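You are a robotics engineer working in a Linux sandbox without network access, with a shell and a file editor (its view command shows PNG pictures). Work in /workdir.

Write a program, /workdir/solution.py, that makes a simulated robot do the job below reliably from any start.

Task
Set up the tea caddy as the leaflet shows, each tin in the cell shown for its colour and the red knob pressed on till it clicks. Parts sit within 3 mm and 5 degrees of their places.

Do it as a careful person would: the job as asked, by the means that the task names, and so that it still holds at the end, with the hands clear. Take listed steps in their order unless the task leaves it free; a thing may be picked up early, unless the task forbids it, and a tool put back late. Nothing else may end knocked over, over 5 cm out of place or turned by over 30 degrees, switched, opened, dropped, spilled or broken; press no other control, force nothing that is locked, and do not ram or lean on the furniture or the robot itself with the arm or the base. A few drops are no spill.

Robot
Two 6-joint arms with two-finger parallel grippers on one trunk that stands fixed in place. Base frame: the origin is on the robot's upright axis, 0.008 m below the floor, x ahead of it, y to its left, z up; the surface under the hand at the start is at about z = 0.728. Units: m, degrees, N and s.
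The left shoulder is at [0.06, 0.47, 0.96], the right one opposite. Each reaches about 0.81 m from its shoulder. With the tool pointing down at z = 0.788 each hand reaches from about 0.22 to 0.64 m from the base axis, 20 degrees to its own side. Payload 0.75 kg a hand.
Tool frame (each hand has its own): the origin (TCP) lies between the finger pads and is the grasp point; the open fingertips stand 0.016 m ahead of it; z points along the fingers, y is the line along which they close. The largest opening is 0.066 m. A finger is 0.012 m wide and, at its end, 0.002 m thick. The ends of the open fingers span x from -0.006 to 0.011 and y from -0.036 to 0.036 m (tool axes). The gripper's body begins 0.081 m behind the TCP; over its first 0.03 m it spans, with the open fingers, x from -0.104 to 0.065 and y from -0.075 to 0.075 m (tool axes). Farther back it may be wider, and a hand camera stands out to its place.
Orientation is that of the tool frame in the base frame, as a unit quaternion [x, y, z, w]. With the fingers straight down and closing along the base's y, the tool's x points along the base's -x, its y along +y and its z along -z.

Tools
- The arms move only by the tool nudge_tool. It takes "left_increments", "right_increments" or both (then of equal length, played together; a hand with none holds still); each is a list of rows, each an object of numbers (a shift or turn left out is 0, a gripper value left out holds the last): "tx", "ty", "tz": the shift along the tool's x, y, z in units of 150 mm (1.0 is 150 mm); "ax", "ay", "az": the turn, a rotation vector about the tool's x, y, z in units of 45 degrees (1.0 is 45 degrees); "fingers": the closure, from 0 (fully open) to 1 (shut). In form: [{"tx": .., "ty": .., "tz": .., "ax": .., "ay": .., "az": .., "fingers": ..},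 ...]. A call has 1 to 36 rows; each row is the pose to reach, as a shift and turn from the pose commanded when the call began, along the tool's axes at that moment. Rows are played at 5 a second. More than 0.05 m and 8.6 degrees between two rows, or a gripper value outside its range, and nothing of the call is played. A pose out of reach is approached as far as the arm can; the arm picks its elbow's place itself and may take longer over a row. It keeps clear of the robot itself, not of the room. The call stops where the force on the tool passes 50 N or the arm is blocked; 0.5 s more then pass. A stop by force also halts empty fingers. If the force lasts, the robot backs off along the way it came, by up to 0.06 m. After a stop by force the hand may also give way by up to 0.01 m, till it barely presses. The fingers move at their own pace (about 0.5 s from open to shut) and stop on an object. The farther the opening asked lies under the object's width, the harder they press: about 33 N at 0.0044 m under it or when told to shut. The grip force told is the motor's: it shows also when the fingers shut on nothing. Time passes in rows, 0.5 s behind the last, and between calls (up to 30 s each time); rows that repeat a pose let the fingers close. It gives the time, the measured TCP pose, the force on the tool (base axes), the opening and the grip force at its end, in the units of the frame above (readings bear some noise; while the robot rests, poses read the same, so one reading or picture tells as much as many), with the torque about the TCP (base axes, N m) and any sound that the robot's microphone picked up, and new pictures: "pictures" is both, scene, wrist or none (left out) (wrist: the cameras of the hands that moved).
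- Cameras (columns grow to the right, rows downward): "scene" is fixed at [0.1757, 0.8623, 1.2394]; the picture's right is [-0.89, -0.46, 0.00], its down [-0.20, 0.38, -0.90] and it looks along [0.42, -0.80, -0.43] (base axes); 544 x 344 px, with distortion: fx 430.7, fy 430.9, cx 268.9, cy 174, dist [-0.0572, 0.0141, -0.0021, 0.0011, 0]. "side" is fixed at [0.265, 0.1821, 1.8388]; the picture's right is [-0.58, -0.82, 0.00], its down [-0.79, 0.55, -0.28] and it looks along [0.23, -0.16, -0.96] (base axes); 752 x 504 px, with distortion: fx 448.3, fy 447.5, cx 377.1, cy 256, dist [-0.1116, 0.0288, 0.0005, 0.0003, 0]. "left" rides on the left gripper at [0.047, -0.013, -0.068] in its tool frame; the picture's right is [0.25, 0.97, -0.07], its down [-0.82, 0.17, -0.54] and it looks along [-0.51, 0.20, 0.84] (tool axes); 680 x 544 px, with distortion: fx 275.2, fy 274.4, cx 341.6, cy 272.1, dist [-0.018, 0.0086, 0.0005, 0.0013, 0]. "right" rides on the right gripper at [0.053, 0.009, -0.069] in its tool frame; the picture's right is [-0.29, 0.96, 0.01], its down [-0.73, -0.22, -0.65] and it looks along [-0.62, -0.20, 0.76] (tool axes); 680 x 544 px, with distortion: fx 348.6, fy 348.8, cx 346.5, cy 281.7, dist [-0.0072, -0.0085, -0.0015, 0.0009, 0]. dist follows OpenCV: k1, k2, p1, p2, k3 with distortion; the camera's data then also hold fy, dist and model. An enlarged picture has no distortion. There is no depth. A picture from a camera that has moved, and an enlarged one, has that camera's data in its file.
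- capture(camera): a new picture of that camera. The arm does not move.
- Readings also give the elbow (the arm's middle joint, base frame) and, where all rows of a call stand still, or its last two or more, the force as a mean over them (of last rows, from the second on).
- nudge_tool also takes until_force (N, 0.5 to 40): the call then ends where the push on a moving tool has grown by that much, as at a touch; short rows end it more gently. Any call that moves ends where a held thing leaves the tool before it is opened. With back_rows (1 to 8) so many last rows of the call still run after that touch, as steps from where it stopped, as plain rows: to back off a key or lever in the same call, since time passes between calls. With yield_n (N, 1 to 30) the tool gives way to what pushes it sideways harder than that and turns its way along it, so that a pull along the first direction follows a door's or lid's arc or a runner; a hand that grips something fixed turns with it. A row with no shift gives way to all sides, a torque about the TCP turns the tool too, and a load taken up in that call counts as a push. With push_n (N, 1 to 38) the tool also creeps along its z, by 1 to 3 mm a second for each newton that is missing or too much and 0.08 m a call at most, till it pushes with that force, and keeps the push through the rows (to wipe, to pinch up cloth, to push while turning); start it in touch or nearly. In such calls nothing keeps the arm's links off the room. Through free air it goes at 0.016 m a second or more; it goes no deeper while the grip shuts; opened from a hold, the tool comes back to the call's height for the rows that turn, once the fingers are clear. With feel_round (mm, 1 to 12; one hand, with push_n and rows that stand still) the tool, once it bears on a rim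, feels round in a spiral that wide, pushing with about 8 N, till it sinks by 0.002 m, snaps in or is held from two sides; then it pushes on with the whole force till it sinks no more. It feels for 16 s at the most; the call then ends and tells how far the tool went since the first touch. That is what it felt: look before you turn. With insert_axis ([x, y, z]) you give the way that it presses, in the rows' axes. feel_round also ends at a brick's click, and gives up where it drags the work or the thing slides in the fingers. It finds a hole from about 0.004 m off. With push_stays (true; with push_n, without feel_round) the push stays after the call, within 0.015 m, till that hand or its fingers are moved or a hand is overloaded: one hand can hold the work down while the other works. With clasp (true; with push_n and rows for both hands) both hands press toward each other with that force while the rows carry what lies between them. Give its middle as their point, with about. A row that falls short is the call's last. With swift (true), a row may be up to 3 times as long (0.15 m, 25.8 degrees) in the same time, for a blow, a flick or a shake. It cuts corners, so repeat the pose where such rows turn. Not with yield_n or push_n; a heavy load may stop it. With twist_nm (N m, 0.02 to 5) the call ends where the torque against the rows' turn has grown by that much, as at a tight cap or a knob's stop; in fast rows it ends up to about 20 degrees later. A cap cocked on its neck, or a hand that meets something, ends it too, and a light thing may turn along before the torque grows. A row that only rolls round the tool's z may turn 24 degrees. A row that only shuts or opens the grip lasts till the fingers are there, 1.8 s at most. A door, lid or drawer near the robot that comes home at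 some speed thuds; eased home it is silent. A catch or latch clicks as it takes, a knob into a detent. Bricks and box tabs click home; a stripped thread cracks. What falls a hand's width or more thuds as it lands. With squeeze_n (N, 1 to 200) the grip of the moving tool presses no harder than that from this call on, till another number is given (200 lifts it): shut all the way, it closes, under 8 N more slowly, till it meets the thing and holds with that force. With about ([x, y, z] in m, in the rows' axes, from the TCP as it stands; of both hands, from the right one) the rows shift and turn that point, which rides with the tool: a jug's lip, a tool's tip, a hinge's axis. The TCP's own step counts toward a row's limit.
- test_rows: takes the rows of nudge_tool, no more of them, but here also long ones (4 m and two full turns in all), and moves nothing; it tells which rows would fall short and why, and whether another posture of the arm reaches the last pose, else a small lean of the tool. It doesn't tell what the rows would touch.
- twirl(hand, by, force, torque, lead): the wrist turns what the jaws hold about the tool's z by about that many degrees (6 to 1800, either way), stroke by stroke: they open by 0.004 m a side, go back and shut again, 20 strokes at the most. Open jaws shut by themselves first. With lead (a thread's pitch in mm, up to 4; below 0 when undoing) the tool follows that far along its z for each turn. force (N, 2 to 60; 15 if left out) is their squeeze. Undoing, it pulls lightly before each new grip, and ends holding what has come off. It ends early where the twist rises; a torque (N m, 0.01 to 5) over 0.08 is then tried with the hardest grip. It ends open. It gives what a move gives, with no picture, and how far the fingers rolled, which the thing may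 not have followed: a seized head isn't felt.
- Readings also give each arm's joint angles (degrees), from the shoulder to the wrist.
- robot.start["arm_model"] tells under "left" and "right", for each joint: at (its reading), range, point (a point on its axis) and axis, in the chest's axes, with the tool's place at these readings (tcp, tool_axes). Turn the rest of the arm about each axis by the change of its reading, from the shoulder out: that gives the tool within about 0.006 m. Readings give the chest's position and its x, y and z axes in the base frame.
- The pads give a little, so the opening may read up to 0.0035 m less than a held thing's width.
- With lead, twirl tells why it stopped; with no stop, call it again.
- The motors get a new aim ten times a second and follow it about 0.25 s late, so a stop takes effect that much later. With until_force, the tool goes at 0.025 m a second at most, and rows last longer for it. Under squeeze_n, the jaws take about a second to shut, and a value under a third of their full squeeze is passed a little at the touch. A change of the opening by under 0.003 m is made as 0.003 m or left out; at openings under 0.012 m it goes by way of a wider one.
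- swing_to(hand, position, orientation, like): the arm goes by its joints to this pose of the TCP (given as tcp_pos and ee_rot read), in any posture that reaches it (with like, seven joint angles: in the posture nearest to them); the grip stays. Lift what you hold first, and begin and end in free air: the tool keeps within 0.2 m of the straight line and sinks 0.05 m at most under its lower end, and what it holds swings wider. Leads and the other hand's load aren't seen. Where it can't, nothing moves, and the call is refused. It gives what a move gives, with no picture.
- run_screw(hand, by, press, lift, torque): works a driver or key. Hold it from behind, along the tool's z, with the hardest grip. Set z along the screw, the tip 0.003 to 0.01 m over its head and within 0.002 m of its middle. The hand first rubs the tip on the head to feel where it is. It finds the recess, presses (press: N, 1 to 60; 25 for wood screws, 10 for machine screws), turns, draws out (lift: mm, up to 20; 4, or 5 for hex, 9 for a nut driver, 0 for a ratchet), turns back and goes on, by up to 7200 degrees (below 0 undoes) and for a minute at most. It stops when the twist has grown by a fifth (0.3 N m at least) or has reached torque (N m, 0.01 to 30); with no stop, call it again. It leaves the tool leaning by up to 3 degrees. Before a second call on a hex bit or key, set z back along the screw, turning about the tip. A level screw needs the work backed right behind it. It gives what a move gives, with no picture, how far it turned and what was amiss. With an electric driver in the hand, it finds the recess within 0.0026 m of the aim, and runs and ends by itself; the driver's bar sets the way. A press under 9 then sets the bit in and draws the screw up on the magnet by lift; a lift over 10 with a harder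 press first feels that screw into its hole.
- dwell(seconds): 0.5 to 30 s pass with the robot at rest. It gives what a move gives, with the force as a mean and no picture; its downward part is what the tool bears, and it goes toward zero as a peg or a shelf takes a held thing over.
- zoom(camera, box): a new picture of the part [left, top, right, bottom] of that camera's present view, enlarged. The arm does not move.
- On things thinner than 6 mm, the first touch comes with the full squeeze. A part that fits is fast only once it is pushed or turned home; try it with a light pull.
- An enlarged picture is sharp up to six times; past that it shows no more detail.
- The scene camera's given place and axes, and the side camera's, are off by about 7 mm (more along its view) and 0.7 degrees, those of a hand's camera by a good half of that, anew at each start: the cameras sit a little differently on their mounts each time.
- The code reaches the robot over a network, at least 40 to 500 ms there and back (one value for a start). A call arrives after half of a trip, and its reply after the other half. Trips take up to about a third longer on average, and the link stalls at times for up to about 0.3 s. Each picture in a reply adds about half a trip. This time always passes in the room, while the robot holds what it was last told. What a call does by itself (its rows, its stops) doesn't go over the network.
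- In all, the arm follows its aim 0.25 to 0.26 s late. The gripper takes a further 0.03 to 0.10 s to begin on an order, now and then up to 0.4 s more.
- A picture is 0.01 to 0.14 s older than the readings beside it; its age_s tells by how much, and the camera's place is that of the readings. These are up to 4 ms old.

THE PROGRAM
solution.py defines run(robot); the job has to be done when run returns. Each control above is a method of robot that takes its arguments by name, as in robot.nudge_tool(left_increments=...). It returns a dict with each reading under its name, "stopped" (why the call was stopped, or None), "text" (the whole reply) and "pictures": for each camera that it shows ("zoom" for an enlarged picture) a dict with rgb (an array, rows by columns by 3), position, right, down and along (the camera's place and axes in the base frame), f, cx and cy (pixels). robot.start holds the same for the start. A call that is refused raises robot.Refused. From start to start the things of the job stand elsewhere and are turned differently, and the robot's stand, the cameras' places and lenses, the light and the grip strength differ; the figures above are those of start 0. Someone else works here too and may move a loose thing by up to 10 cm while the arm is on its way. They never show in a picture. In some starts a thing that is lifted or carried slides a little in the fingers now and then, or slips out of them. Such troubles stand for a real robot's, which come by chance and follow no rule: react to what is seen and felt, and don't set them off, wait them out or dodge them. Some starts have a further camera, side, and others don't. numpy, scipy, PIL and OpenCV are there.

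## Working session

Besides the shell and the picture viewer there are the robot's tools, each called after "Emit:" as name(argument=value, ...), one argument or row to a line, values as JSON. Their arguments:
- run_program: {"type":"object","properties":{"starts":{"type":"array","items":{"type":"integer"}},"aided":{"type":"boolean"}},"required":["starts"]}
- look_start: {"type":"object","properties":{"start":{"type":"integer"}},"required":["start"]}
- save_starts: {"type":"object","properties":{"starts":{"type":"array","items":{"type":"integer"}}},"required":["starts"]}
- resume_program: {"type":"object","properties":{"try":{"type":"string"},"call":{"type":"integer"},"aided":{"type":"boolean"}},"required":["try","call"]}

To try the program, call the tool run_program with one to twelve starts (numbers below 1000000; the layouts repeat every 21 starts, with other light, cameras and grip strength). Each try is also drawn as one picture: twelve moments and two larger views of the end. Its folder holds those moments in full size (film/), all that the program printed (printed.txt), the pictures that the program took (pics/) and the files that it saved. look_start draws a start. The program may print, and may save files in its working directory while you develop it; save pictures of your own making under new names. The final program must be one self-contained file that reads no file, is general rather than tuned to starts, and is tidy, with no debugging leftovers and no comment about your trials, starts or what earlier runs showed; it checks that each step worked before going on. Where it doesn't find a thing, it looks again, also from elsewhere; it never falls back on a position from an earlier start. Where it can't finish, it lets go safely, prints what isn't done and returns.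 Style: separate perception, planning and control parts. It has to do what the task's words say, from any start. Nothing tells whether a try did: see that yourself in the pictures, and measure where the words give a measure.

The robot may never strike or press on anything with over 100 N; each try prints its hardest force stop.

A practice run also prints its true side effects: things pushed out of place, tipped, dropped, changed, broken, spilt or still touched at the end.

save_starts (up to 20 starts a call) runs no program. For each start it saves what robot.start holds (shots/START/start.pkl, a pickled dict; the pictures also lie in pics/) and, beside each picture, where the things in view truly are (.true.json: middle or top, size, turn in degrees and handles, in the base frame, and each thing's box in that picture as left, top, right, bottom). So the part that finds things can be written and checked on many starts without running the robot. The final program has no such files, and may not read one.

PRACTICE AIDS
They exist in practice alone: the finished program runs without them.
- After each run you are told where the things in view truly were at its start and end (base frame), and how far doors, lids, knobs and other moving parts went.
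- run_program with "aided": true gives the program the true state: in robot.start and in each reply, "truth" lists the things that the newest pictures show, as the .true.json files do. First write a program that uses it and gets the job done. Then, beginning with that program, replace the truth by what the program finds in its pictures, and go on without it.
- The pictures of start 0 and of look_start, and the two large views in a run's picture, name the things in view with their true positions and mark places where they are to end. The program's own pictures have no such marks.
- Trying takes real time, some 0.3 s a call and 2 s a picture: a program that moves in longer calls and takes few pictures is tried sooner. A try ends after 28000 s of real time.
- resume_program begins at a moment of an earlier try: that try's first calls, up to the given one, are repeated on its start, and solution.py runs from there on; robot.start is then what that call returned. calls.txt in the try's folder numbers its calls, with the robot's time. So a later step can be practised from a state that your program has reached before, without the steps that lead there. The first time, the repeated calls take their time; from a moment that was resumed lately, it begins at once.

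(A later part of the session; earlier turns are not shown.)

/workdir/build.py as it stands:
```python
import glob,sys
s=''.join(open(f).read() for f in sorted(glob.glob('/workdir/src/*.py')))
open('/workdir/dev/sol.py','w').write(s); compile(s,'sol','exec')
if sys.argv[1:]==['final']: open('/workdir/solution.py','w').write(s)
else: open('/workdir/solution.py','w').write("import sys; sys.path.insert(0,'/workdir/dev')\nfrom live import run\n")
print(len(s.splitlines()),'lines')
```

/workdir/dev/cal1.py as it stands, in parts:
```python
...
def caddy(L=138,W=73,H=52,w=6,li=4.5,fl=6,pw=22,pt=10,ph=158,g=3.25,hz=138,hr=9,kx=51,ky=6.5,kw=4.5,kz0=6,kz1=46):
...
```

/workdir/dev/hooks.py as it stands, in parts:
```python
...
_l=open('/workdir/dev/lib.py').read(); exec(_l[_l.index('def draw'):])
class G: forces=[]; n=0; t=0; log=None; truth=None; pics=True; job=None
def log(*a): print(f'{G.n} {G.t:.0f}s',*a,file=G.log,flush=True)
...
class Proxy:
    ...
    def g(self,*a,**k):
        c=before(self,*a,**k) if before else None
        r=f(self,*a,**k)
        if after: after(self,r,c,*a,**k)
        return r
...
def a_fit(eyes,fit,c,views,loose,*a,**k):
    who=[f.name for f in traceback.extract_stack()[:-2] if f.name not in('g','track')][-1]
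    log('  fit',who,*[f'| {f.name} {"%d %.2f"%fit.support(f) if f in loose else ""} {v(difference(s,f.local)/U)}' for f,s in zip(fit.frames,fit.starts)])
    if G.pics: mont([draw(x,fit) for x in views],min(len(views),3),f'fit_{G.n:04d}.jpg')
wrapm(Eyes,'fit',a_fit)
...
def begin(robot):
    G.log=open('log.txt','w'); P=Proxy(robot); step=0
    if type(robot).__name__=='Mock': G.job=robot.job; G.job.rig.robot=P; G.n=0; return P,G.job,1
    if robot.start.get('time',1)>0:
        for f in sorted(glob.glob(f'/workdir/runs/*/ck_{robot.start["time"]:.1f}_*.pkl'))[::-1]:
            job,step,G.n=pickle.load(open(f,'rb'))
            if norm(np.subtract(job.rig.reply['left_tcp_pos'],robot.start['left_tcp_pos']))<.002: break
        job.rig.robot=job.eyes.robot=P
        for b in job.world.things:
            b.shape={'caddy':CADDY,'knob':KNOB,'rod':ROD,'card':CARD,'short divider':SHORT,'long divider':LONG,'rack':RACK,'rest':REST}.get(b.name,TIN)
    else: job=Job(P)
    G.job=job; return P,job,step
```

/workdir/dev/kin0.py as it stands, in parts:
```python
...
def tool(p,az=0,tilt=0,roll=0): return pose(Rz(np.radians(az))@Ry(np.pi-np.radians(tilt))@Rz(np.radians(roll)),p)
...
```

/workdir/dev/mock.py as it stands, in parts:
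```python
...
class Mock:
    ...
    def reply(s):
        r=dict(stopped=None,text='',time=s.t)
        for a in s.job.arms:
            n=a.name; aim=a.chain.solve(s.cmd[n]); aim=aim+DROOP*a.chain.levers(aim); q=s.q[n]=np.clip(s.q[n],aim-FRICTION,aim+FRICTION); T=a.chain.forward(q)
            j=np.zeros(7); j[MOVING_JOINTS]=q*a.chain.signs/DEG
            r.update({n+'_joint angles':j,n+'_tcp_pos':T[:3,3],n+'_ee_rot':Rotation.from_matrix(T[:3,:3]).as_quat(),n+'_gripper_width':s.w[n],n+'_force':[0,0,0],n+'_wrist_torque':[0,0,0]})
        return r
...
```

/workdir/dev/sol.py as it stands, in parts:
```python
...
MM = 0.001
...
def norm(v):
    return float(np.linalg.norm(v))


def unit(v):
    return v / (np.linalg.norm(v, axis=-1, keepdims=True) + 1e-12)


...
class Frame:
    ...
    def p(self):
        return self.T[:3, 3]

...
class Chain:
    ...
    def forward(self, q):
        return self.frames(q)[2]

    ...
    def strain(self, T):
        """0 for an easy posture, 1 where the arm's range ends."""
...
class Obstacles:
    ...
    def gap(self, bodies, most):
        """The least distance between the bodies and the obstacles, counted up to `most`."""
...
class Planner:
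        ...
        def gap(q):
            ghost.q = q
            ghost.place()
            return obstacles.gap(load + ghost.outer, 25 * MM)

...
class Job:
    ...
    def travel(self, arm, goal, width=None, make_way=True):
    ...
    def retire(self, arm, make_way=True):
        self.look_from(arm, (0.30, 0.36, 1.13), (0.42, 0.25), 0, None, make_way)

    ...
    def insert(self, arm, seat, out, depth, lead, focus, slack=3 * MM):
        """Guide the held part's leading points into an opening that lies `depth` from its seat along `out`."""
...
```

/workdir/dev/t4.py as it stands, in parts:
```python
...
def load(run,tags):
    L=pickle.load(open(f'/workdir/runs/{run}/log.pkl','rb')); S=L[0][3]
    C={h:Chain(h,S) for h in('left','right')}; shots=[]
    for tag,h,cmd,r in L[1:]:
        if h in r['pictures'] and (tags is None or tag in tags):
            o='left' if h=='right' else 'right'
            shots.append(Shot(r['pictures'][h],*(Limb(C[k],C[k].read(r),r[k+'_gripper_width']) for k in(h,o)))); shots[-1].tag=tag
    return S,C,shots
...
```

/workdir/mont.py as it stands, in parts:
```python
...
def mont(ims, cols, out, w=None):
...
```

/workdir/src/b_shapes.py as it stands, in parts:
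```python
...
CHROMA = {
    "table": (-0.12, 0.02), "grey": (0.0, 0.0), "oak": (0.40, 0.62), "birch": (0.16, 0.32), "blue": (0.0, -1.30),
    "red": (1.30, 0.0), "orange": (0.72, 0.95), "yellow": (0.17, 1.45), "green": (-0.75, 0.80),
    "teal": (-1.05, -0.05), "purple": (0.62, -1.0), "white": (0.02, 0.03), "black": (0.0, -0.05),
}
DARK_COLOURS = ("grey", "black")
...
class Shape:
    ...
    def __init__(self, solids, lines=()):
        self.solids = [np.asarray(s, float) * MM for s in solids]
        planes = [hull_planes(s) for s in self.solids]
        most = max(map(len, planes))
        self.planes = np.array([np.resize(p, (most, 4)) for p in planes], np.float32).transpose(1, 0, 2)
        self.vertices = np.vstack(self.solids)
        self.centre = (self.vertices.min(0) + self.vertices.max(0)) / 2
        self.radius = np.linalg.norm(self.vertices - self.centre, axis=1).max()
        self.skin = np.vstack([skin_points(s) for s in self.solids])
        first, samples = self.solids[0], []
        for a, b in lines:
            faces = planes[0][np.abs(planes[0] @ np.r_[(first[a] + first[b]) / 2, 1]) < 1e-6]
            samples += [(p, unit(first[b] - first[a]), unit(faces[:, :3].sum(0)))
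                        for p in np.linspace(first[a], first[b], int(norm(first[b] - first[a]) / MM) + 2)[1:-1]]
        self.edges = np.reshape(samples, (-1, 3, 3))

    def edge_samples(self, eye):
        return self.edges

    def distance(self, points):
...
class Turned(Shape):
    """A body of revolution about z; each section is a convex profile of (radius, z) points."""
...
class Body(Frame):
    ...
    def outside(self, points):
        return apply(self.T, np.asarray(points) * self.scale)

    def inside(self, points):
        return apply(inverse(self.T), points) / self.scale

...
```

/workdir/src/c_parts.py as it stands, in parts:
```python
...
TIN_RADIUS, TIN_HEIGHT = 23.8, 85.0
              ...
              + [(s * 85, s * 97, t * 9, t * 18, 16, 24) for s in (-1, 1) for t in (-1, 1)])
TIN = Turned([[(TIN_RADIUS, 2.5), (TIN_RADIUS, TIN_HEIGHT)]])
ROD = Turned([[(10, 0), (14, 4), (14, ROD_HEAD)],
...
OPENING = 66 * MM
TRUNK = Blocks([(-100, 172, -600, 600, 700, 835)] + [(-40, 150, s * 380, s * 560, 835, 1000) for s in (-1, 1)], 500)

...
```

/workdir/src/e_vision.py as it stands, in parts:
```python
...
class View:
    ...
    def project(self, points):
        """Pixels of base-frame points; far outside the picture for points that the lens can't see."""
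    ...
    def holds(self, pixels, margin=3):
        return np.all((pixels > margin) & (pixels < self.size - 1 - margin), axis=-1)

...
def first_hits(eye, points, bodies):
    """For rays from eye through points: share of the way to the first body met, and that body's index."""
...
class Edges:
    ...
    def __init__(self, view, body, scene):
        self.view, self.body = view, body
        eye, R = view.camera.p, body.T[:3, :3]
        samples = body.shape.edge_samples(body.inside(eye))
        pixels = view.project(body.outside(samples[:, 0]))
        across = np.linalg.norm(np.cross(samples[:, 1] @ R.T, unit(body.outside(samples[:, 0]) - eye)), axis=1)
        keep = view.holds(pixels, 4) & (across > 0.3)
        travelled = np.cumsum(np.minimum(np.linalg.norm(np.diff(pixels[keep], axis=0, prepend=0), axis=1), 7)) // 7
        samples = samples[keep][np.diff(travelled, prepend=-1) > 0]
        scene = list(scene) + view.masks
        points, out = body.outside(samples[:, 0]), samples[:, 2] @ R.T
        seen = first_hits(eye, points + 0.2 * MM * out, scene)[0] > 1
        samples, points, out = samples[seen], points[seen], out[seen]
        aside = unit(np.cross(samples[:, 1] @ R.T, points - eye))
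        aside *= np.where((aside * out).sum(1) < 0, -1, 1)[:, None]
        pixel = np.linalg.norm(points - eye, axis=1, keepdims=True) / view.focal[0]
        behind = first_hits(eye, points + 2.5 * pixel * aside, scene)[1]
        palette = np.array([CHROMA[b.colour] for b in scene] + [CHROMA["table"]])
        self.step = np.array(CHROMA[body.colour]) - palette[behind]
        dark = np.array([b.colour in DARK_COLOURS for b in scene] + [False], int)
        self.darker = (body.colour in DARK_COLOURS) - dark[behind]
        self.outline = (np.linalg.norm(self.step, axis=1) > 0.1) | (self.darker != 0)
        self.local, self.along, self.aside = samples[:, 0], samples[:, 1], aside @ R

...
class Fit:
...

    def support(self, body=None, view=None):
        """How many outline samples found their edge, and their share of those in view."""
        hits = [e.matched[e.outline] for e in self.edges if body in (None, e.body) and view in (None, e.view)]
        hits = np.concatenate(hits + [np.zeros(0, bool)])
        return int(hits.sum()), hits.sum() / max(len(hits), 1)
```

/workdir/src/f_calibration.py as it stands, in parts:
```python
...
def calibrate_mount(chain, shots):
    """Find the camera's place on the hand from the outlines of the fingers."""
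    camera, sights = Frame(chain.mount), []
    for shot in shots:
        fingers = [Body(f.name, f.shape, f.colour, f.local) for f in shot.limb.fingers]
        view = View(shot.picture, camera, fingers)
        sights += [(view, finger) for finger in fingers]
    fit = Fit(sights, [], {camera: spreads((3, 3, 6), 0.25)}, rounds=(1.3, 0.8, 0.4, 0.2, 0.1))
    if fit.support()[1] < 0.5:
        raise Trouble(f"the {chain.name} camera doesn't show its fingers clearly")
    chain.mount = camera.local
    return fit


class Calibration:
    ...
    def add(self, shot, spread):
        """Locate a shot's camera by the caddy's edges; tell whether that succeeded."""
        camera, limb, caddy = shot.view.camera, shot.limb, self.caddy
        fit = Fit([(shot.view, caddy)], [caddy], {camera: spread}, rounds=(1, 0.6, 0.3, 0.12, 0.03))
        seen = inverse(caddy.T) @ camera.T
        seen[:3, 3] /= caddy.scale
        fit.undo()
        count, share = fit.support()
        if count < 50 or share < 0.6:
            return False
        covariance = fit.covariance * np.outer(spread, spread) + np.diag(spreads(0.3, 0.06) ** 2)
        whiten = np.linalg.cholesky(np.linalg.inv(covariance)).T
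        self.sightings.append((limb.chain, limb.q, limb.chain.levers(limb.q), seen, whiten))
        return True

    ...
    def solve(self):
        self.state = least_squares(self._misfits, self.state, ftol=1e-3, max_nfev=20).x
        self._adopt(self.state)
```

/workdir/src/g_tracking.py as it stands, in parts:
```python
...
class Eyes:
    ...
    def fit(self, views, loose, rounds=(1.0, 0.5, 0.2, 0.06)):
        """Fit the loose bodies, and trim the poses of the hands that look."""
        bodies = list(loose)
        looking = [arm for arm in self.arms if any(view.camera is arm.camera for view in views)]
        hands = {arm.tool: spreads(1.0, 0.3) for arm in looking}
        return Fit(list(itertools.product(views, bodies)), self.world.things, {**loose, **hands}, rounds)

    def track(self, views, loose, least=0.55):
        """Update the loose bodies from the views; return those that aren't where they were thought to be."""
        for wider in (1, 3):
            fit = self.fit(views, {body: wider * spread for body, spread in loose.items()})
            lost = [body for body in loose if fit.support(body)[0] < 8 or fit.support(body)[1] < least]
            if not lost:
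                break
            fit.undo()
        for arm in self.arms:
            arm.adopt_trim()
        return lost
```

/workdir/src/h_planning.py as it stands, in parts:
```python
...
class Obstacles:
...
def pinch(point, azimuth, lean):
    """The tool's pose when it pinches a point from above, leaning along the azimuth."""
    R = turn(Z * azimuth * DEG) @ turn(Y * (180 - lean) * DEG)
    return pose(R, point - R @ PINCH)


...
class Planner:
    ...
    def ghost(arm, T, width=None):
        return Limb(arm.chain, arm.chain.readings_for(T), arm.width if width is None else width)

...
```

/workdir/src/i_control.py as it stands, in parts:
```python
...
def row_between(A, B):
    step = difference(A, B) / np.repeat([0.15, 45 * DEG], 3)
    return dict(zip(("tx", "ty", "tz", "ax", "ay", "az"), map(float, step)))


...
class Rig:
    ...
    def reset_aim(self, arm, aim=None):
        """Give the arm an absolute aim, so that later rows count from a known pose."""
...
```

View /workdir/runs/020_start13/film.png

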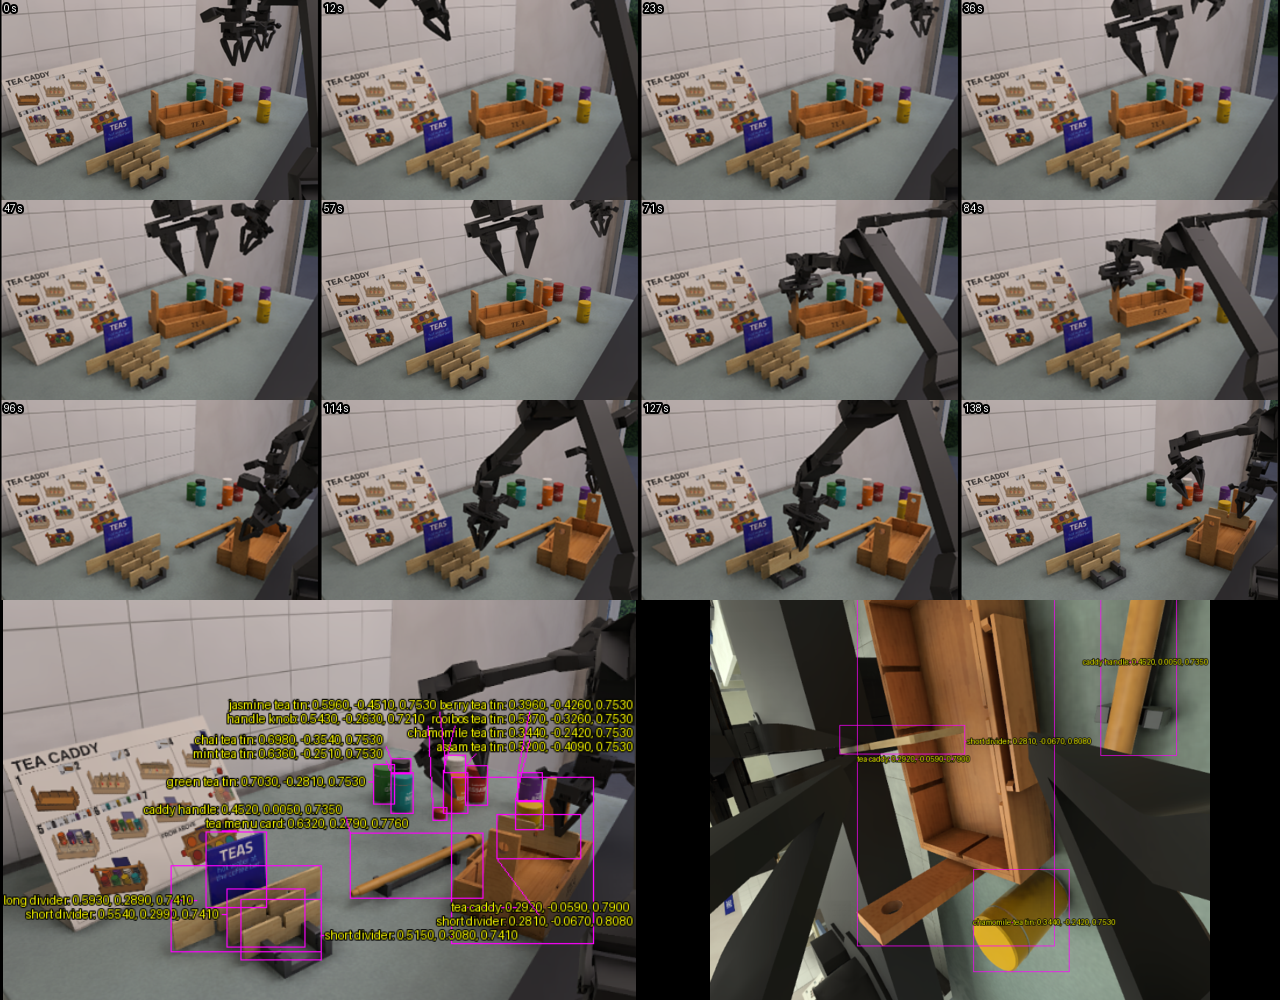

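```bash
cd /workdir && grep -E '^(5[7-9]|6[0-7]) ' runs/020_start13/log.txt | cut -c1-200; grep -E '^(8[0-9]|9[0-6]) ' runs/020_start0/log.txt | cut -c1-200; python3 - <<'E'
import sys,pickle
sys.path.insert(0,'/workdir/dev')
from hooks import *
job,step,n=pickle.load(open('/workdir/runs/020_start0/ck_98.2_66.pkl','rb'))
print(job.rig.reply['text'])
print(job.caddy.p, job.world.scale)
E
```

```text
57 94s    . carry_caddy l 4 [278.1 143.1 838.2] over [0.9 3.6 -6.4] w 9.9 F [-1.7 1.3 6.5]
57 94s    . carry_caddy r 5 [287.7 -144.4 842.8] over [0.3 -3.2 -7.9] w 9.9 F [-1.4 -1.2 8.5]
57 94s LET_GO left
58 96s    . grip l 2 [278.4 143.8 838.5] over [0.6 2.9 -6.7] w 33.7 F [0.2 -0.6 0.2]
60 99s    . lift l 8 [277.0 143.1 886.5] over [2.7 -2.6 6.6] w 33.7 F [0.5 -0.8 -3.3]
60 99s LET_GO right
61 102s    . grip r 2 [287.5 -144.1 842.9] over [0.5 -3.5 -8.0] w 33.7 F [0.3 0.0 -0.1]
63 105s    . lift r 8 [287.2 -145.1 889.2] over [3.8 1.6 6.9] w 33.7 F [-0.4 1.1 -1.8]
65 105s   fit carry_caddy | caddy 208 0.98 [0.5 -1.1 -0.0 0.1 0.2 0.2] | hand  [-0.0 -0.2 0.3 0.2 0.2 0.1] | hand  [0.1 0.2 -0.3 -0.1 -0.1 -0.2]
66 107s CHECKPOINT 2
66 107s SLOT_IN short divider
67 114s    . travel l 30 [465.0 274.9 804.3] over [-2.9 3.4 -8.1] w 12.9 F [-0.1 -0.2 2.4]
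82 125s   fit align | short divider 176 0.91 [0.0 -0.0 -0.0 -0.0 0.1 -0.0] | caddy 290 0.95 [-0.2 0.1 -0.0 -0.0 0.0 -0.0] | hand  [0.1 0.0 -0.0 -0.0 0.1 -0.0] | hand  [-0.1 0.0 0.0 -0.0 0.0 0.0]
83 127s    . settle l 2 [219.2 -48.4 832.6] over [2.1 0.9 -5.9] w 4.2 F [-1.5 2.9 0.6]
84 128s    . settle l 2 [219.6 -49.1 832.6] over [-1.8 -2.6 8.6] w 4.2 F [1.4 -2.7 -1.3]
85 129s    . settle l 2 [218.3 -49.3 832.2] over [-0.9 -2.8 9.9] w 4.2 F [0.8 -2.1 -2.2]
86 130s    . settle l 2 [218.9 -50.1 833.6] over [-0.7 -2.1 9.6] w 4.2 F [0.6 -4.7 -1.4]
86 130s   settle 4 [0.3 -0.4 -0.3] [-0.1 -0.0 0.0]
87 131s    . feed l 2 [219.8 -50.4 831.6] over [-2.3 2.0 -8.3] w 4.2 F [0.0 -0.4 1.8]
88 132s    . feed l 3 [219.3 -50.4 828.1] over [-2.7 2.2 -8.7] w 4.2 F [0.3 -0.7 2.1]
89 133s    . feed l 2 [217.9 -48.7 824.3] over [0.4 2.5 -6.7] w 4.2 F [0.2 2.7 1.6]
90 134s    . feed l 2 [218.7 -48.5 821.9] over [-1.5 -2.0 -4.5] w 4.2 F [-0.8 4.3 0.2]
91 135s    . feed l 2 [218.7 -49.4 817.8] over [-1.7 -1.5 -4.3] w 4.2 F [-0.1 5.5 0.2]
92 136s    . feed l 3 [218.0 -49.3 811.4] over [-1.4 0.7 -6.5] w 4.2 F [-0.7 1.7 0.9]
93 137s    . feed l 4 [218.8 -51.1 803.0] over [1.7 3.1 -7.7] w 4.2 F [-1.2 1.2 0.6]
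94 139s    . feed l 4 [219.5 -51.2 792.8] over [1.1 4.2 -8.1] w 4.2 F [-0.1 0.2 1.8]
96 141s Traceback (most recent call last):
time: 98.2
left_tcp_pos: [0.2613, 0.1699, 0.9174]
left_ee_rot: [-0.019, 0.969, -0.011, 0.245]
left_force: [0.2, -0.1, -3.0]
left_mean force: [-0.23, -0.08, -2.08]
left_wrist_torque: [-0.04, -0.05, 0.02]
left_gripper_width: 0.0343
left_grasp_force: 0.2
left_joint angles: [70.3, 1.2, 0.0, 122.2, -34.6, 51.1, 93.4]
left_elbow: [0.0819, 0.408, 1.2589]
right_tcp_pos: [0.2627, -0.1358, 0.914]
right_ee_rot: [0.005, 0.984, -0.004, 0.18]
right_force: [0.0, 0.3, -1.4]
right_mean force: [0.06, 0.25, -1.84]
right_wrist_torque: [0.06, -0.06, -0.03]
right_gripper_width: 0.0343
right_grasp_force: 0.1
right_joint angles: [68.5, 7.9, 0.0, 111.6, -23.7, 55.6, 81.7]
right_elbow: [0.097, -0.377, 1.249]
chest position: [-0.0002, -0.0, 0.96]
chest axes: [[1.0, 0.0, 0.0], [0.0, 1.0, 0.0], [0.0, 0.0, 1.0]]
[0.3 0.  0.7] 1.060606172535828
```

```bash
cd /workdir && cp -r src bak/2 && cat > solution.py <<'E'
import sys; sys.path.insert(0,'/workdir/dev')
from hooks import *
import re
def run(robot):
    P,job,step=begin(robot); rig=job.rig
    for a in job.arms: rig.reset_aim(a)
    for a in sorted(job.arms,key=lambda a:-a.tool.p[2]): job.retire(a)
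    a=job.left; job.world.floor=0.7; ob=Obstacles([job.world.trunk],0); first=True
    for y in(-0.05,0.08):
      for az,lean in((0,0),(0,16),(0,32),(0,-16),(180,0),(180,-24),(-90,30),(-90,70),(-60,40)):
        T0=pinch(np.array([.30,y,.95]),az,lean)
        if a.chain.strain(T0)>1: continue
        try: job.travel(a,T0,.01)
        except Trouble as e: print('T',e); continue
        out=[]
        for x in(.19,.22,.25,.28):
            Ts=[pinch(np.array([x,y,z]),az,lean) for z in np.linspace(.90,.73,35)]
            o=a.chain.forward(a.aim)
            r=P.test_rows(left_increments=[row_between(o,T) for T in Ts])
            m=re.search(r'[Rr]ows? (\d+)',r['text'])
            if first: print(r['text'][:500]); first=False
            k=int(m.group(1))-1 if m else None
            if k is None: out.append('ok/%.0f'%(ob.gap(job.planner.ghost(a,Ts[-1]).outer,.1)/MM))
            else: g=job.planner.ghost(a,Ts[k]); out.append('%.0f:'%(Ts[k][2,3]/MM)+','.join('%.0f'%(ob.gap([b],.1)/MM) for b in g.outer[:2]+g.outer[3:])+('R' if a.chain.strain(Ts[k])>1 else ''))
        print(y,az,lean,*out)
E
```

```text
(no output)
```

Emit:
run_program(
  starts=[0],
  aided=true,
)

```text
start 0: the program ran to its end; ended at 64 s after 79 calls; force stops 0; side effects: none; picture: runs/021_start0/film.png
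truly, at the start (base frame, m): tea caddy middle [0.593, -0.031, 0.812], turned -86.0 degrees; short divider middle [0.392, 0.352, 0.76], turned -93.0 degrees; short divider middle [0.435, 0.35, 0.76], turned -93.0 degrees; short divider middle [0.477, 0.348, 0.76], turned -93.0 degrees; long divider middle [0.52, 0.346, 0.76], turned -93.0 degrees; tea menu card middle [0.562, 0.344, 0.798], turned -93.0 degrees; assam tea tin middle [0.436, -0.408, 0.774], turned -80.0 degrees; green tea tin middle [0.694, -0.243, 0.774], turned -101.0 degrees; chamomile tea tin middle [0.569, -0.23, 0.774], turned -109.0 degrees; mint tea tin middle [0.544, -0.38, 0.774], turned -92.0 degrees; rooibos tea tin middle [0.514, -0.31, 0.774], turned -72.0 degrees; berry tea tin middle [0.353, -0.251, 0.774], turned -64.0 degrees; jasmine tea tin middle [0.63, -0.431, 0.774], turned -91.0 degrees; chai tea tin middle [0.68, -0.339, 0.774], turned -92.0 degrees; caddy handle middle [0.407, 0.02, 0.754], turned 167.0 degrees; handle knob middle [0.484, -0.215, 0.739], turned -127.0 degrees
truly, at the end (base frame, m): tea caddy middle [0.593, -0.031, 0.812], turned -86.0 degrees; short divider middle [0.392, 0.352, 0.76], turned -93.0 degrees; short divider middle [0.435, 0.35, 0.76], turned -93.0 degrees; short divider middle [0.477, 0.348, 0.76], turned -93.0 degrees; long divider middle [0.52, 0.346, 0.76], turned -93.0 degrees; tea menu card middle [0.562, 0.344, 0.798], turned -93.0 degrees; assam tea tin middle [0.436, -0.408, 0.774], turned -80.0 degrees; green tea tin middle [0.694, -0.243, 0.774], turned -101.0 degrees; chamomile tea tin middle [0.569, -0.23, 0.774], turned -109.0 degrees; mint tea tin middle [0.544, -0.38, 0.774], turned -92.0 degrees; rooibos tea tin middle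 [0.514, -0.31, 0.774], turned -72.0 degrees; berry tea tin middle [0.353, -0.251, 0.774], turned -64.0 degrees; jasmine tea tin middle [0.63, -0.431, 0.774], turned -91.0 degrees; chai tea tin middle [0.68, -0.339, 0.774], turned -92.0 degrees; caddy handle middle [0.407, 0.02, 0.754], turned 167.0 degrees; handle knob middle [0.484, -0.215, 0.739], turned -127.0 degrees
left hand would fall short: row 17, 18, 19, 20, 21, 22, 23, 24, 25, 26, 27, 28, 29, 30, 31, 32, 33, 34, 35 (row 17: the arm would meet the robot's body; short by 0.003 m and 0.0 degrees; no clear posture reaches the last pose from here)
-0.05 0 16 834:40,1,100 779:-15,4,100 779:-7,32,100 ok/19
-0.05 0 32 839:21,-0,100 809:-9,-3,100 804:-14,15,100 794:-0,39,73
-0.05 180 -24 836:39,2,100 806:17,3,100 786:-3,20,100 786:-3,45,100
-0.05 -90 30 839:19,3,100 779:-6,17,65 774:3,37,60 ok/33
-0.05 -90 70 863:-10,14,53 823:-15,17,26 823:3,37,29 ok/33
-0.05 -60 40 843:12,0,100 818:-13,-2,100R 803:-3,15,69R 768:-3,40,42R
0.08 0 0 809:35,0,100 759:-15,24,68 ok/15 ok/45
0.08 0 16 834:40,2,100 779:-15,5,100 779:-7,32,100 ok/19
0.08 0 32 839:21,-0,100 809:-9,-3,100 804:-14,15,100 794:-0,39,100
0.08 0 -16 748:-13,11,57 ok/8 ok/38 ok/68
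0.08 180 0 824:50,5,100 ok/7 ok/7 ok/7
0.08 180 -24 836:36,3,100 806:17,3,100 786:-3,21,100 786:-3,44,100
0.08 -90 30 839:19,3,89 779:-6,17,67R 774:3,38,65 ok/33
0.08 -90 70 863:-10,14,47 823:-15,17,34R 823:3,37,32 ok/33
0.08 -60 40 843:12,2,87R 818:-13,-1,86R 803:-3,15,73R 853:30,50,84R
```

```bash
cd /workdir && ls runs/020_start7/pics | tail -32 | tr '\n' ' '; cat mont.py; grep -E 'fit|STAND' runs/020_start7/log.txt | tail -32 | cut -c1-150
```

```text
374_left.json 374_left.png 375_zoom.json 375_zoom.png 380_right.json 380_right.png 381_left.json 381_left.png 382_zoom.json 382_zoom.png 395_right.json 395_right.png 396_left.json 396_left.png 397_zoom.json 397_zoom.png 400_right.json 400_right.png 403_right.json 403_right.png 409_right.json 409_right.png 410_left.json 410_left.png 411_zoom.json 411_zoom.png 416_right.json 416_right.png 417_left.json 417_left.png 418_zoom.json 418_zoom.png import sys, cv2, numpy as np
def mont(ims, cols, out, w=None):
    ims=[cv2.imread(i) if isinstance(i,str) else i for i in ims]
    if w: ims=[cv2.resize(i,(w,int(i.shape[0]*w/i.shape[1])),interpolation=cv2.INTER_AREA if w<i.shape[1] else cv2.INTER_CUBIC) for i in ims]
    H=max(i.shape[0] for i in ims); W=max(i.shape[1] for i in ims)
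    rows=(len(ims)+cols-1)//cols
    M=np.zeros((rows*H,cols*W,3),np.uint8)
    for k,i in enumerate(ims):
        M[k//cols*H:k//cols*H+i.shape[0],k%cols*W:k%cols*W+i.shape[1]]=i
    cv2.imwrite(out,M)
if __name__=='__main__':
    mont(sys.argv[4:],int(sys.argv[2]),sys.argv[1],int(sys.argv[3]) or None)
184 253s   fit align | long divider 201 0.97 [-1.0 -0.1 1.5 -0.1 -0.2 -0.1] | caddy 282 0.66 [-0.3 0.1 -0.0 -0.0 0.0 0.0] | hand  [-0.4 -0.2 -0.7 0.0 
188 259s   fit align | long divider 308 0.94 [0.4 -0.0 0.5 0.2 -0.2 -0.1] | caddy 184 0.57 [0.3 0.1 -0.0 -0.0 0.0 0.0] | hand  [-0.4 -0.1 0.6 -0.2 -0.
204 275s   fit leave_seated | long divider 125 0.76 [0.1 -0.5 0.1 0.1 0.1 0.1] | caddy 280 0.59 [-0.2 -0.2 0.0 0.0 -0.0 0.0] | hand  [-0.1 -0.1 -0.1 0
207 281s   fit confirm | card 35 0.73 [-1.0 1.3 -0.2 -0.3 -0.2 -0.2] | hand  [-0.2 -0.6 -0.1 0.1 0.0 -0.0]
210 285s   fit confirm | card 35 0.71 [0.0 0.1 0.0 -0.0 0.0 -0.0] | hand  [0.0 -0.3 0.0 0.0 -0.0 -0.0]
219 302s   fit align | card 190 0.90 [-0.1 -0.3 1.4 -0.2 0.0 0.3] | caddy 386 0.94 [1.0 -0.5 0.0 0.0 0.0 0.1] | hand  [-0.3 -0.3 -0.5 -0.1 -0.3 -0.1] 
223 305s   fit align | card 184 0.84 [-0.3 -0.6 -0.7 -0.4 0.2 -0.0] | caddy 372 0.83 [-0.3 -0.0 0.0 0.0 -0.0 0.0] | hand  [-0.1 0.0 0.1 -0.1 0.0 0.0] 
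238 320s   fit leave_seated | card 171 0.97 [0.9 0.1 -1.2 -1.3 -0.1 0.4] | caddy 417 0.90 [-0.1 0.4 -0.0 -0.0 0.0 -0.0] | hand  [0.2 -0.3 -0.3 -0.2 0.
239 322s STAND_IN orange tin
241 330s   fit confirm | orange tin 67 0.92 [3.2 -0.1 0.4 0.0 -0.1 -0.0] | hand  [0.5 0.0 0.2 0.0 0.2 -0.0]
244 333s   fit confirm | orange tin 80 0.85 [0.2 -0.2 -0.0 0.0 -0.1 -0.0] | hand  [0.1 0.1 -0.1 0.0 0.4 -0.0]
253 352s   fit align | orange tin 156 0.84 [0.8 0.0 -1.8 0.0 -0.6 0.0] | caddy 349 0.92 [-0.4 -0.4 -0.0 -0.0 0.0 -0.2] | hand  [-0.7 -0.4 -0.1 -0.2 -0
259 358s   fit align | orange tin 93 0.57 [-0.9 -0.4 0.1 -0.2 2.1 -0.0] | caddy 386 0.91 [0.6 0.1 0.0 -0.0 0.0 0.0] | hand  [0.1 -0.2 0.1 -0.1 -0.0 -0
284 383s   fit leave_seated | orange tin 93 0.58 [-0.7 0.8 -1.1 -0.0 -0.0 -0.0] | caddy 389 0.91 [-0.1 0.1 -0.0 0.0 0.0 -0.0] | hand  [0.1 0.1 0.0 0.0
285 384s STAND_IN purple tin
287 389s   fit confirm | purple tin 65 0.92 [3.0 1.2 -0.0 -0.0 -0.1 0.0] | hand  [0.3 -0.1 -0.1 0.0 0.2 -0.0]
290 393s   fit confirm | purple tin 83 0.92 [0.1 -0.0 -0.0 -0.0 -0.0 -0.0] | hand  [0.0 0.0 -0.1 -0.1 0.2 0.0]
297 404s   fit align | purple tin 141 0.84 [-0.5 0.1 0.3 0.1 0.1 0.0] | caddy 433 0.82 [-0.5 -0.2 0.0 -0.0 0.0 -0.0] | hand  [-0.9 -0.1 0.2 -0.2 -0.4 
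303 411s   fit align | purple tin 82 0.58 [-0.5 -0.1 -0.1 -0.1 0.4 -0.0] | caddy 321 0.86 [0.3 -0.4 0.0 -0.0 -0.0 -0.1] | hand  [-0.1 -0.3 0.3 -0.1 0.
317 424s   fit leave_seated | purple tin 96 0.70 [-0.3 -1.6 -0.8 -0.0 0.0 0.0] | caddy 450 0.89 [-0.2 0.5 -0.0 -0.0 0.0 0.1] | hand  [0.1 0.1 -0.4 -0.
318 426s STAND_IN white tin
320 432s   fit confirm | white tin 75 0.97 [2.9 1.1 0.4 -0.0 -0.2 -0.0] | hand  [0.4 -0.1 0.3 0.0 0.3 -0.0]
323 436s   fit confirm | white tin 92 0.99 [-0.1 -0.1 -0.0 0.0 -0.0 0.0] | hand  [-0.1 0.1 0.0 0.1 0.1 -0.0]
333 451s   fit align | white tin 171 0.89 [1.4 0.0 0.1 -0.0 -0.0 -0.0] | caddy 393 0.79 [0.2 -0.4 0.0 -0.0 -0.0 -0.1] | hand  [-0.7 -0.4 0.1 -0.4 -0.2
340 458s   fit align | white tin 127 0.88 [-0.3 0.5 -2.4 0.5 0.5 0.1] | caddy 295 0.76 [-0.1 0.1 -0.0 0.0 0.0 -0.0] | hand  [-0.1 -0.4 -0.3 0.1 0.1 0.
354 472s   fit leave_seated | white tin 130 0.89 [0.8 -0.0 -0.8 0.1 0.0 -0.0] | caddy 429 0.82 [0.2 0.1 -0.0 -0.0 0.0 0.1] | hand  [-0.0 -0.1 -0.0 -0.
355 474s STAND_IN black tin
357 479s   fit confirm | black tin 52 0.90 [3.4 -0.1 0.1 -0.1 0.0 0.0] | hand  [0.4 0.0 0.1 -0.1 0.1 -0.0]
360 483s   fit confirm | black tin 69 0.84 [-0.0 -0.1 -0.0 0.0 -0.0 0.0] | hand  [-0.0 0.1 -0.1 -0.0 0.1 0.0]
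367 495s   fit align | black tin 117 0.75 [-0.0 0.2 -3.0 0.1 -0.0 -0.0] | caddy 307 0.81 [-0.1 0.4 -0.0 -0.0 0.0 -0.0] | hand  [-0.5 0.0 -0.3 -0.3 -0.
374 503s   fit align | black tin 61 0.49 [1.5 -0.6 -1.2 -0.3 -0.7 0.0] | caddy 275 0.83 [-0.3 0.4 0.0 -0.0 -0.0 0.0] | hand  [-0.4 -0.9 -0.2 -0.0 0.3 
374 503s   fit align | black tin 62 0.50 [6.1 -1.7 -4.0 -0.8 -1.5 0.0] | caddy 277 0.78 [-0.3 0.3 0.1 -0.0 -0.0 0.1] | hand  [0.1 -0.4 -0.1 0.1 0.2 0.
```

```bash
cd /workdir && R=runs/020_start7; python3 - <<'E'
import cv2,sys; sys.path.insert(0,'/workdir'); from mont import mont
R='/workdir/runs/020_start7/'
ims=[]
for n in(253,259,284):
    im=cv2.imread(R+f'fit_{n:04d}.jpg'); ims+=[im[:,:680],im[:,1360:]]
mont(ims,2,'/workdir/v/a.jpg')
E
grep -E '^(2[5-8][0-9]) ' $R/log.txt | cut -c1-130 | sed -n 8,60p
```

```text
256 358s   settle 1 [-0.2 -0.7 -0.6] [0.1 0.3 0.6]
259 358s   fit align | orange tin 93 0.57 [-0.9 -0.4 0.1 -0.2 2.1 -0.0] | caddy 386 0.91 [0.6 0.1 0.0 -0.0 0.0 0.0] | hand  [0.1 -
260 360s    . settle r 2 [300.8 121.6 797.7] over [-1.9 2.8 10.9] w 43.1 F [2.5 6.9 -3.1]
261 361s    . settle r 2 [300.6 121.9 798.4] over [-2.1 2.9 11.7] w 43.1 F [2.4 7.0 -3.2]
262 362s    . settle r 2 [299.6 121.5 798.8] over [-1.7 3.7 12.1] w 43.1 F [1.1 4.7 -3.8]
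263 363s    . settle r 2 [299.5 123.7 801.0] over [-1.3 2.6 -2.9] w 43.1 F [-1.5 -6.8 -0.2]
264 364s    . settle r 2 [299.3 124.1 801.2] over [-1.1 2.0 -3.7] w 43.1 F [-0.7 -3.9 0.6]
265 365s    . settle r 2 [299.3 124.1 801.2] over [-0.5 1.8 -3.5] w 43.1 F [-0.7 -3.4 1.2]
265 365s   settle 6 [-0.9 1.2 0.8] [-0.3 -0.1 -0.1]
266 366s    . feed r 2 [299.1 123.4 796.9] over [-0.2 2.7 -2.4] w 43.1 F [-1.4 -6.0 0.3]
267 367s    . feed r 2 [300.4 124.2 796.1] over [2.7 -5.8 -9.0] w 43.1 F [-0.5 3.0 6.2]
267 367s   feed 2 [0.6 1.6 0.3]
268 368s    . settle r 2 [300.3 123.2 799.0] over [5.4 4.4 18.5] w 43.1 F [0.6 -0.8 -3.1]
269 369s    . settle r 2 [300.1 120.9 799.2] over [-1.6 4.0 12.2] w 43.1 F [0.6 1.3 -2.3]
270 370s    . settle r 2 [300.3 122.9 800.7] over [-1.7 3.4 -2.9] w 43.1 F [-1.7 -6.4 0.0]
270 370s   settle 3 [0.3 -0.2 0.3] [0.0 -0.0 -0.1]
271 371s    . feed r 2 [300.3 123.3 797.1] over [-1.7 3.0 -3.2] w 43.1 F [-1.8 -5.8 0.2]
272 372s    . feed r 2 [300.4 123.6 795.9] over [-3.4 -2.4 -9.0] w 43.1 F [1.4 2.0 5.2]
272 372s   feed 2 [0.8 0.9 0.1]
273 373s    . settle r 2 [299.6 123.8 800.6] over [5.7 4.3 17.7] w 43.1 F [-0.7 -0.4 -3.5]
273 373s   settle 1 [-0.4 0.9 0.3] [-0.1 -0.2 0.0]
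274 374s    . feed r 2 [300.3 123.8 797.3] over [3.7 0.3 -3.6] w 43.1 F [-1.8 -5.1 -0.1]
275 375s    . feed r 2 [300.4 124.4 796.0] over [2.0 -6.0 -9.9] w 43.1 F [-0.2 2.8 5.8]
275 375s   feed 2 [0.8 1.9 0.1]
276 376s    . settle r 2 [300.2 123.7 800.2] over [5.4 4.2 18.0] w 43.1 F [-0.1 0.8 -2.9]
276 376s   settle 1 [-0.0 0.7 -0.1] [-0.2 -0.0 -0.0]
277 378s    . feed r 2 [300.4 123.2 796.3] over [2.7 -4.6 -9.6] w 43.1 F [-0.2 0.6 -0.4]
277 378s   feed 1 [0.2 0.2 0.4]
277 378s LET_GO right caddy
278 379s    . ease r 2 [300.6 123.5 796.6] over [1.1 1.2 3.8] w 43.1 F [0.6 0.4 -1.8]
279 380s    . grip r 2 [300.8 123.2 796.6] over [0.9 1.5 3.9] w 52.1 F [0.4 0.1 -1.1]
281 383s    . lift r 7 [301.0 125.0 844.7] over [2.0 3.1 15.1] w 52.1 F [1.3 1.2 -2.2]
284 383s   fit leave_seated | orange tin 93 0.58 [-0.7 0.8 -1.1 -0.0 -0.0 -0.0] | caddy 389 0.91 [-0.1 0.1 -0.0 0.0 0.0 -0.0] | ha
285 384s CHECKPOINT 8
285 384s STAND_IN purple tin
286 389s    . travel r 20 [363.9 -263.9 833.0] over [-0.8 -3.9 -6.1] w 66.0 F [0.0 -0.2 2.1]
287 389s   fit confirm | purple tin 65 0.92 [3.0 1.2 -0.0 -0.0 -0.1 0.0] | hand  [0.3 -0.1 -0.1 0.0 0.2 -0.0]
288 391s    . settle r 2 [367.2 -261.7 832.5] over [3.8 -0.2 -1.6] w 66.0 F [-2.4 -1.6 0.5]
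288 391s   settle 1 [-0.4 -0.2 -0.7] [0.1 0.1 0.2]
289 393s    . settle r 9 [368.1 -262.1 787.9] over [-1.8 -3.9 -5.0] w 66.0 F [0.5 -0.5 2.1]
289 393s   settle 1 [0.5 -0.5 -0.3] [0.1 0.1 -0.0]
```

View /workdir/v/a.jpg

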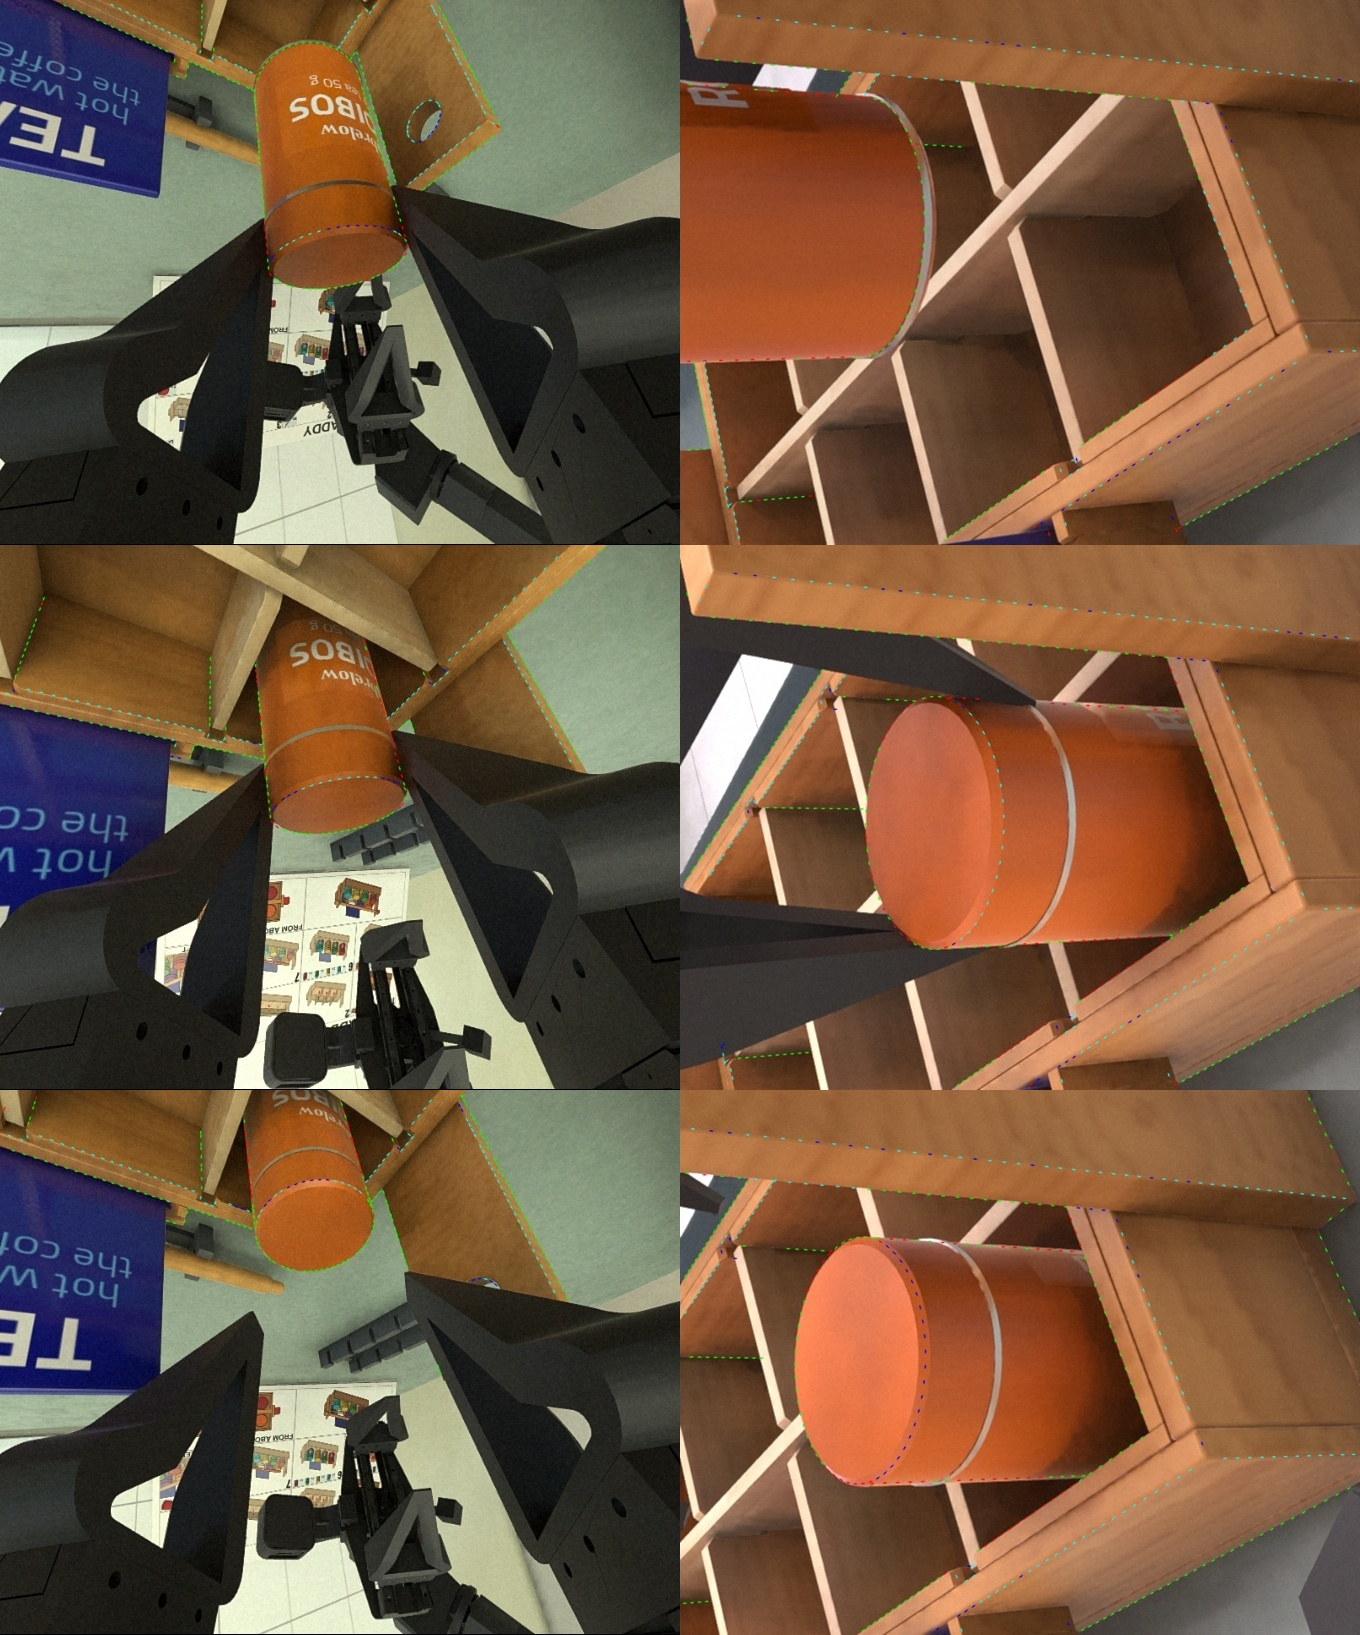

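```bash
cd /workdir
python3 - <<'E'
from dev.ed import *
sub('src/c_parts.py','(-100, 172, -600, 600, 700, 835)','(-100, 180, -600, 600, 700, 855)')
sub('src/c_parts.py','TIN = Turned([[(TIN_RADIUS, 2.5), (TIN_RADIUS, TIN_HEIGHT)]])','TIN = Turned([[(TIN_RADIUS, 2.5), (TIN_RADIUS, TIN_HEIGHT - 1.8), (TIN_RADIUS - 1.8, TIN_HEIGHT)]])\nTIN.add_band(TIN_RADIUS + 0.2, 64.5, 67)')
sub('src/b_shapes.py','''        self.edges = np.reshape(samples, (-1, 3, 3))
''','''        self.edges, self.paint = np.reshape(samples, (-1, 3, 3)), np.zeros((0, 3, 3))
''')
sub('src/b_shapes.py','''    def edge_samples(self, eye):
        samples = []
''','''    def add_band(self, radius, low, high):
        """Add the two borders of a bright band."""
        angle = np.linspace(0, 2 * np.pi, 48, endpoint=False)[:, None]
        radial = np.cos(angle) * X + np.sin(angle) * Y
        self.paint = np.vstack([np.stack([(radius * radial + z * Z) * MM, np.cross(Z, radial), 0 * radial + toward], 1)
                                for z, toward in ((low, Z), (high, -Z))])

    def edge_samples(self, eye):
        samples = []
''')
cut('src/e_vision.py','        samples = body.shape.edge_samples','        aside = unit(','''        samples = np.vstack([body.shape.paint, body.shape.edge_samples(body.inside(eye))])
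        points, out = body.outside(samples[:, 0]), samples[:, 2] @ R.T
        pixels = view.project(points)
        across = np.linalg.norm(np.cross(samples[:, 1] @ R.T, unit(points - eye)), axis=1)
        keep = np.flatnonzero(view.holds(pixels, 4) & (across > 0.3))
        travelled = np.cumsum(np.minimum(np.linalg.norm(np.diff(pixels[keep], axis=0, prepend=0), axis=1), 7)) // 7
        keep = keep[np.diff(travelled, prepend=-1) > 0]
        scene = list(scene) + view.masks
        keep = keep[first_hits(eye, points[keep] + 0.2 * MM * out[keep], scene)[0] > 1]
        samples, points, out = samples[keep], points[keep], out[keep]
''')
cut('src/e_vision.py','        palette = np.array([CHROMA[b.colour]','        self.outline =','''        behind[keep < len(body.shape.paint)] = -2
        palette = [b.colour for b in scene] + ["white", "table"]
        self.step = np.array(CHROMA[body.colour]) - np.array([CHROMA[colour] for colour in palette])[behind]
        self.darker = (body.colour in DARK_COLOURS) - np.isin(palette, DARK_COLOURS).astype(int)[behind]
''')
cut('src/e_vision.py','    def support(',None,'''    def support(self, body=None):
        """How many outline samples found their edge, and their share in the direction where it is least."""
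        edges = [e for e in self.edges if body in (None, e.body)]
        pulls = unit(np.vstack([e.pull[e.outline] for e in edges] + [np.zeros((0, 3))]))
        found = pulls[np.concatenate([e.matched[e.outline] for e in edges] + [np.zeros(0, bool)])]
        shares = np.linalg.solve(pulls.T @ pulls + 3 * np.eye(3), found.T @ found + 2.4 * np.eye(3))
        return len(found), float(np.linalg.eigvals(shares).real.min())
''')
sub('src/g_tracking.py','self.world.things, {**loose','[*self.world.things, self.world.trunk], {**loose')
sub('src/g_tracking.py','least=0.55','least=0.42')
sub('src/f_calibration.py','fit.support()[1] < 0.5','fit.support()[1] < 0.4')
sub('src/f_calibration.py','share < 0.6','share < 0.5')
sub('dev/hooks.py',"    if G.pics: mont(","    if G.dump: pickle.dump((views,list(loose),eyes.world),open(f'dump_{G.n:04d}.pkl','wb'))\n    if G.pics: mont(")
sub('dev/hooks.py','pics=True;','pics=True; dump=True;')
sub('dev/hooks.py','        job.rig.robot=job.eyes.robot=P\n','        job.rig.robot=job.eyes.robot=P; job.world.trunk.shape=TRUNK\n')
E
python3 build.py; df -h /workdir | tail -1; du -sh runs; cd dev; python3 mock.py 7 | tail -c 200
```

```text
1672 lines
/dev/vda        252G  3.5G   78G   5% /
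1.9G	runs
## 7 FAIL ['slot_in:1566', 'nearer_rack:1112'] Trouble('no grip for the short divider')
sim 37s calls 17 cpu 11s
```

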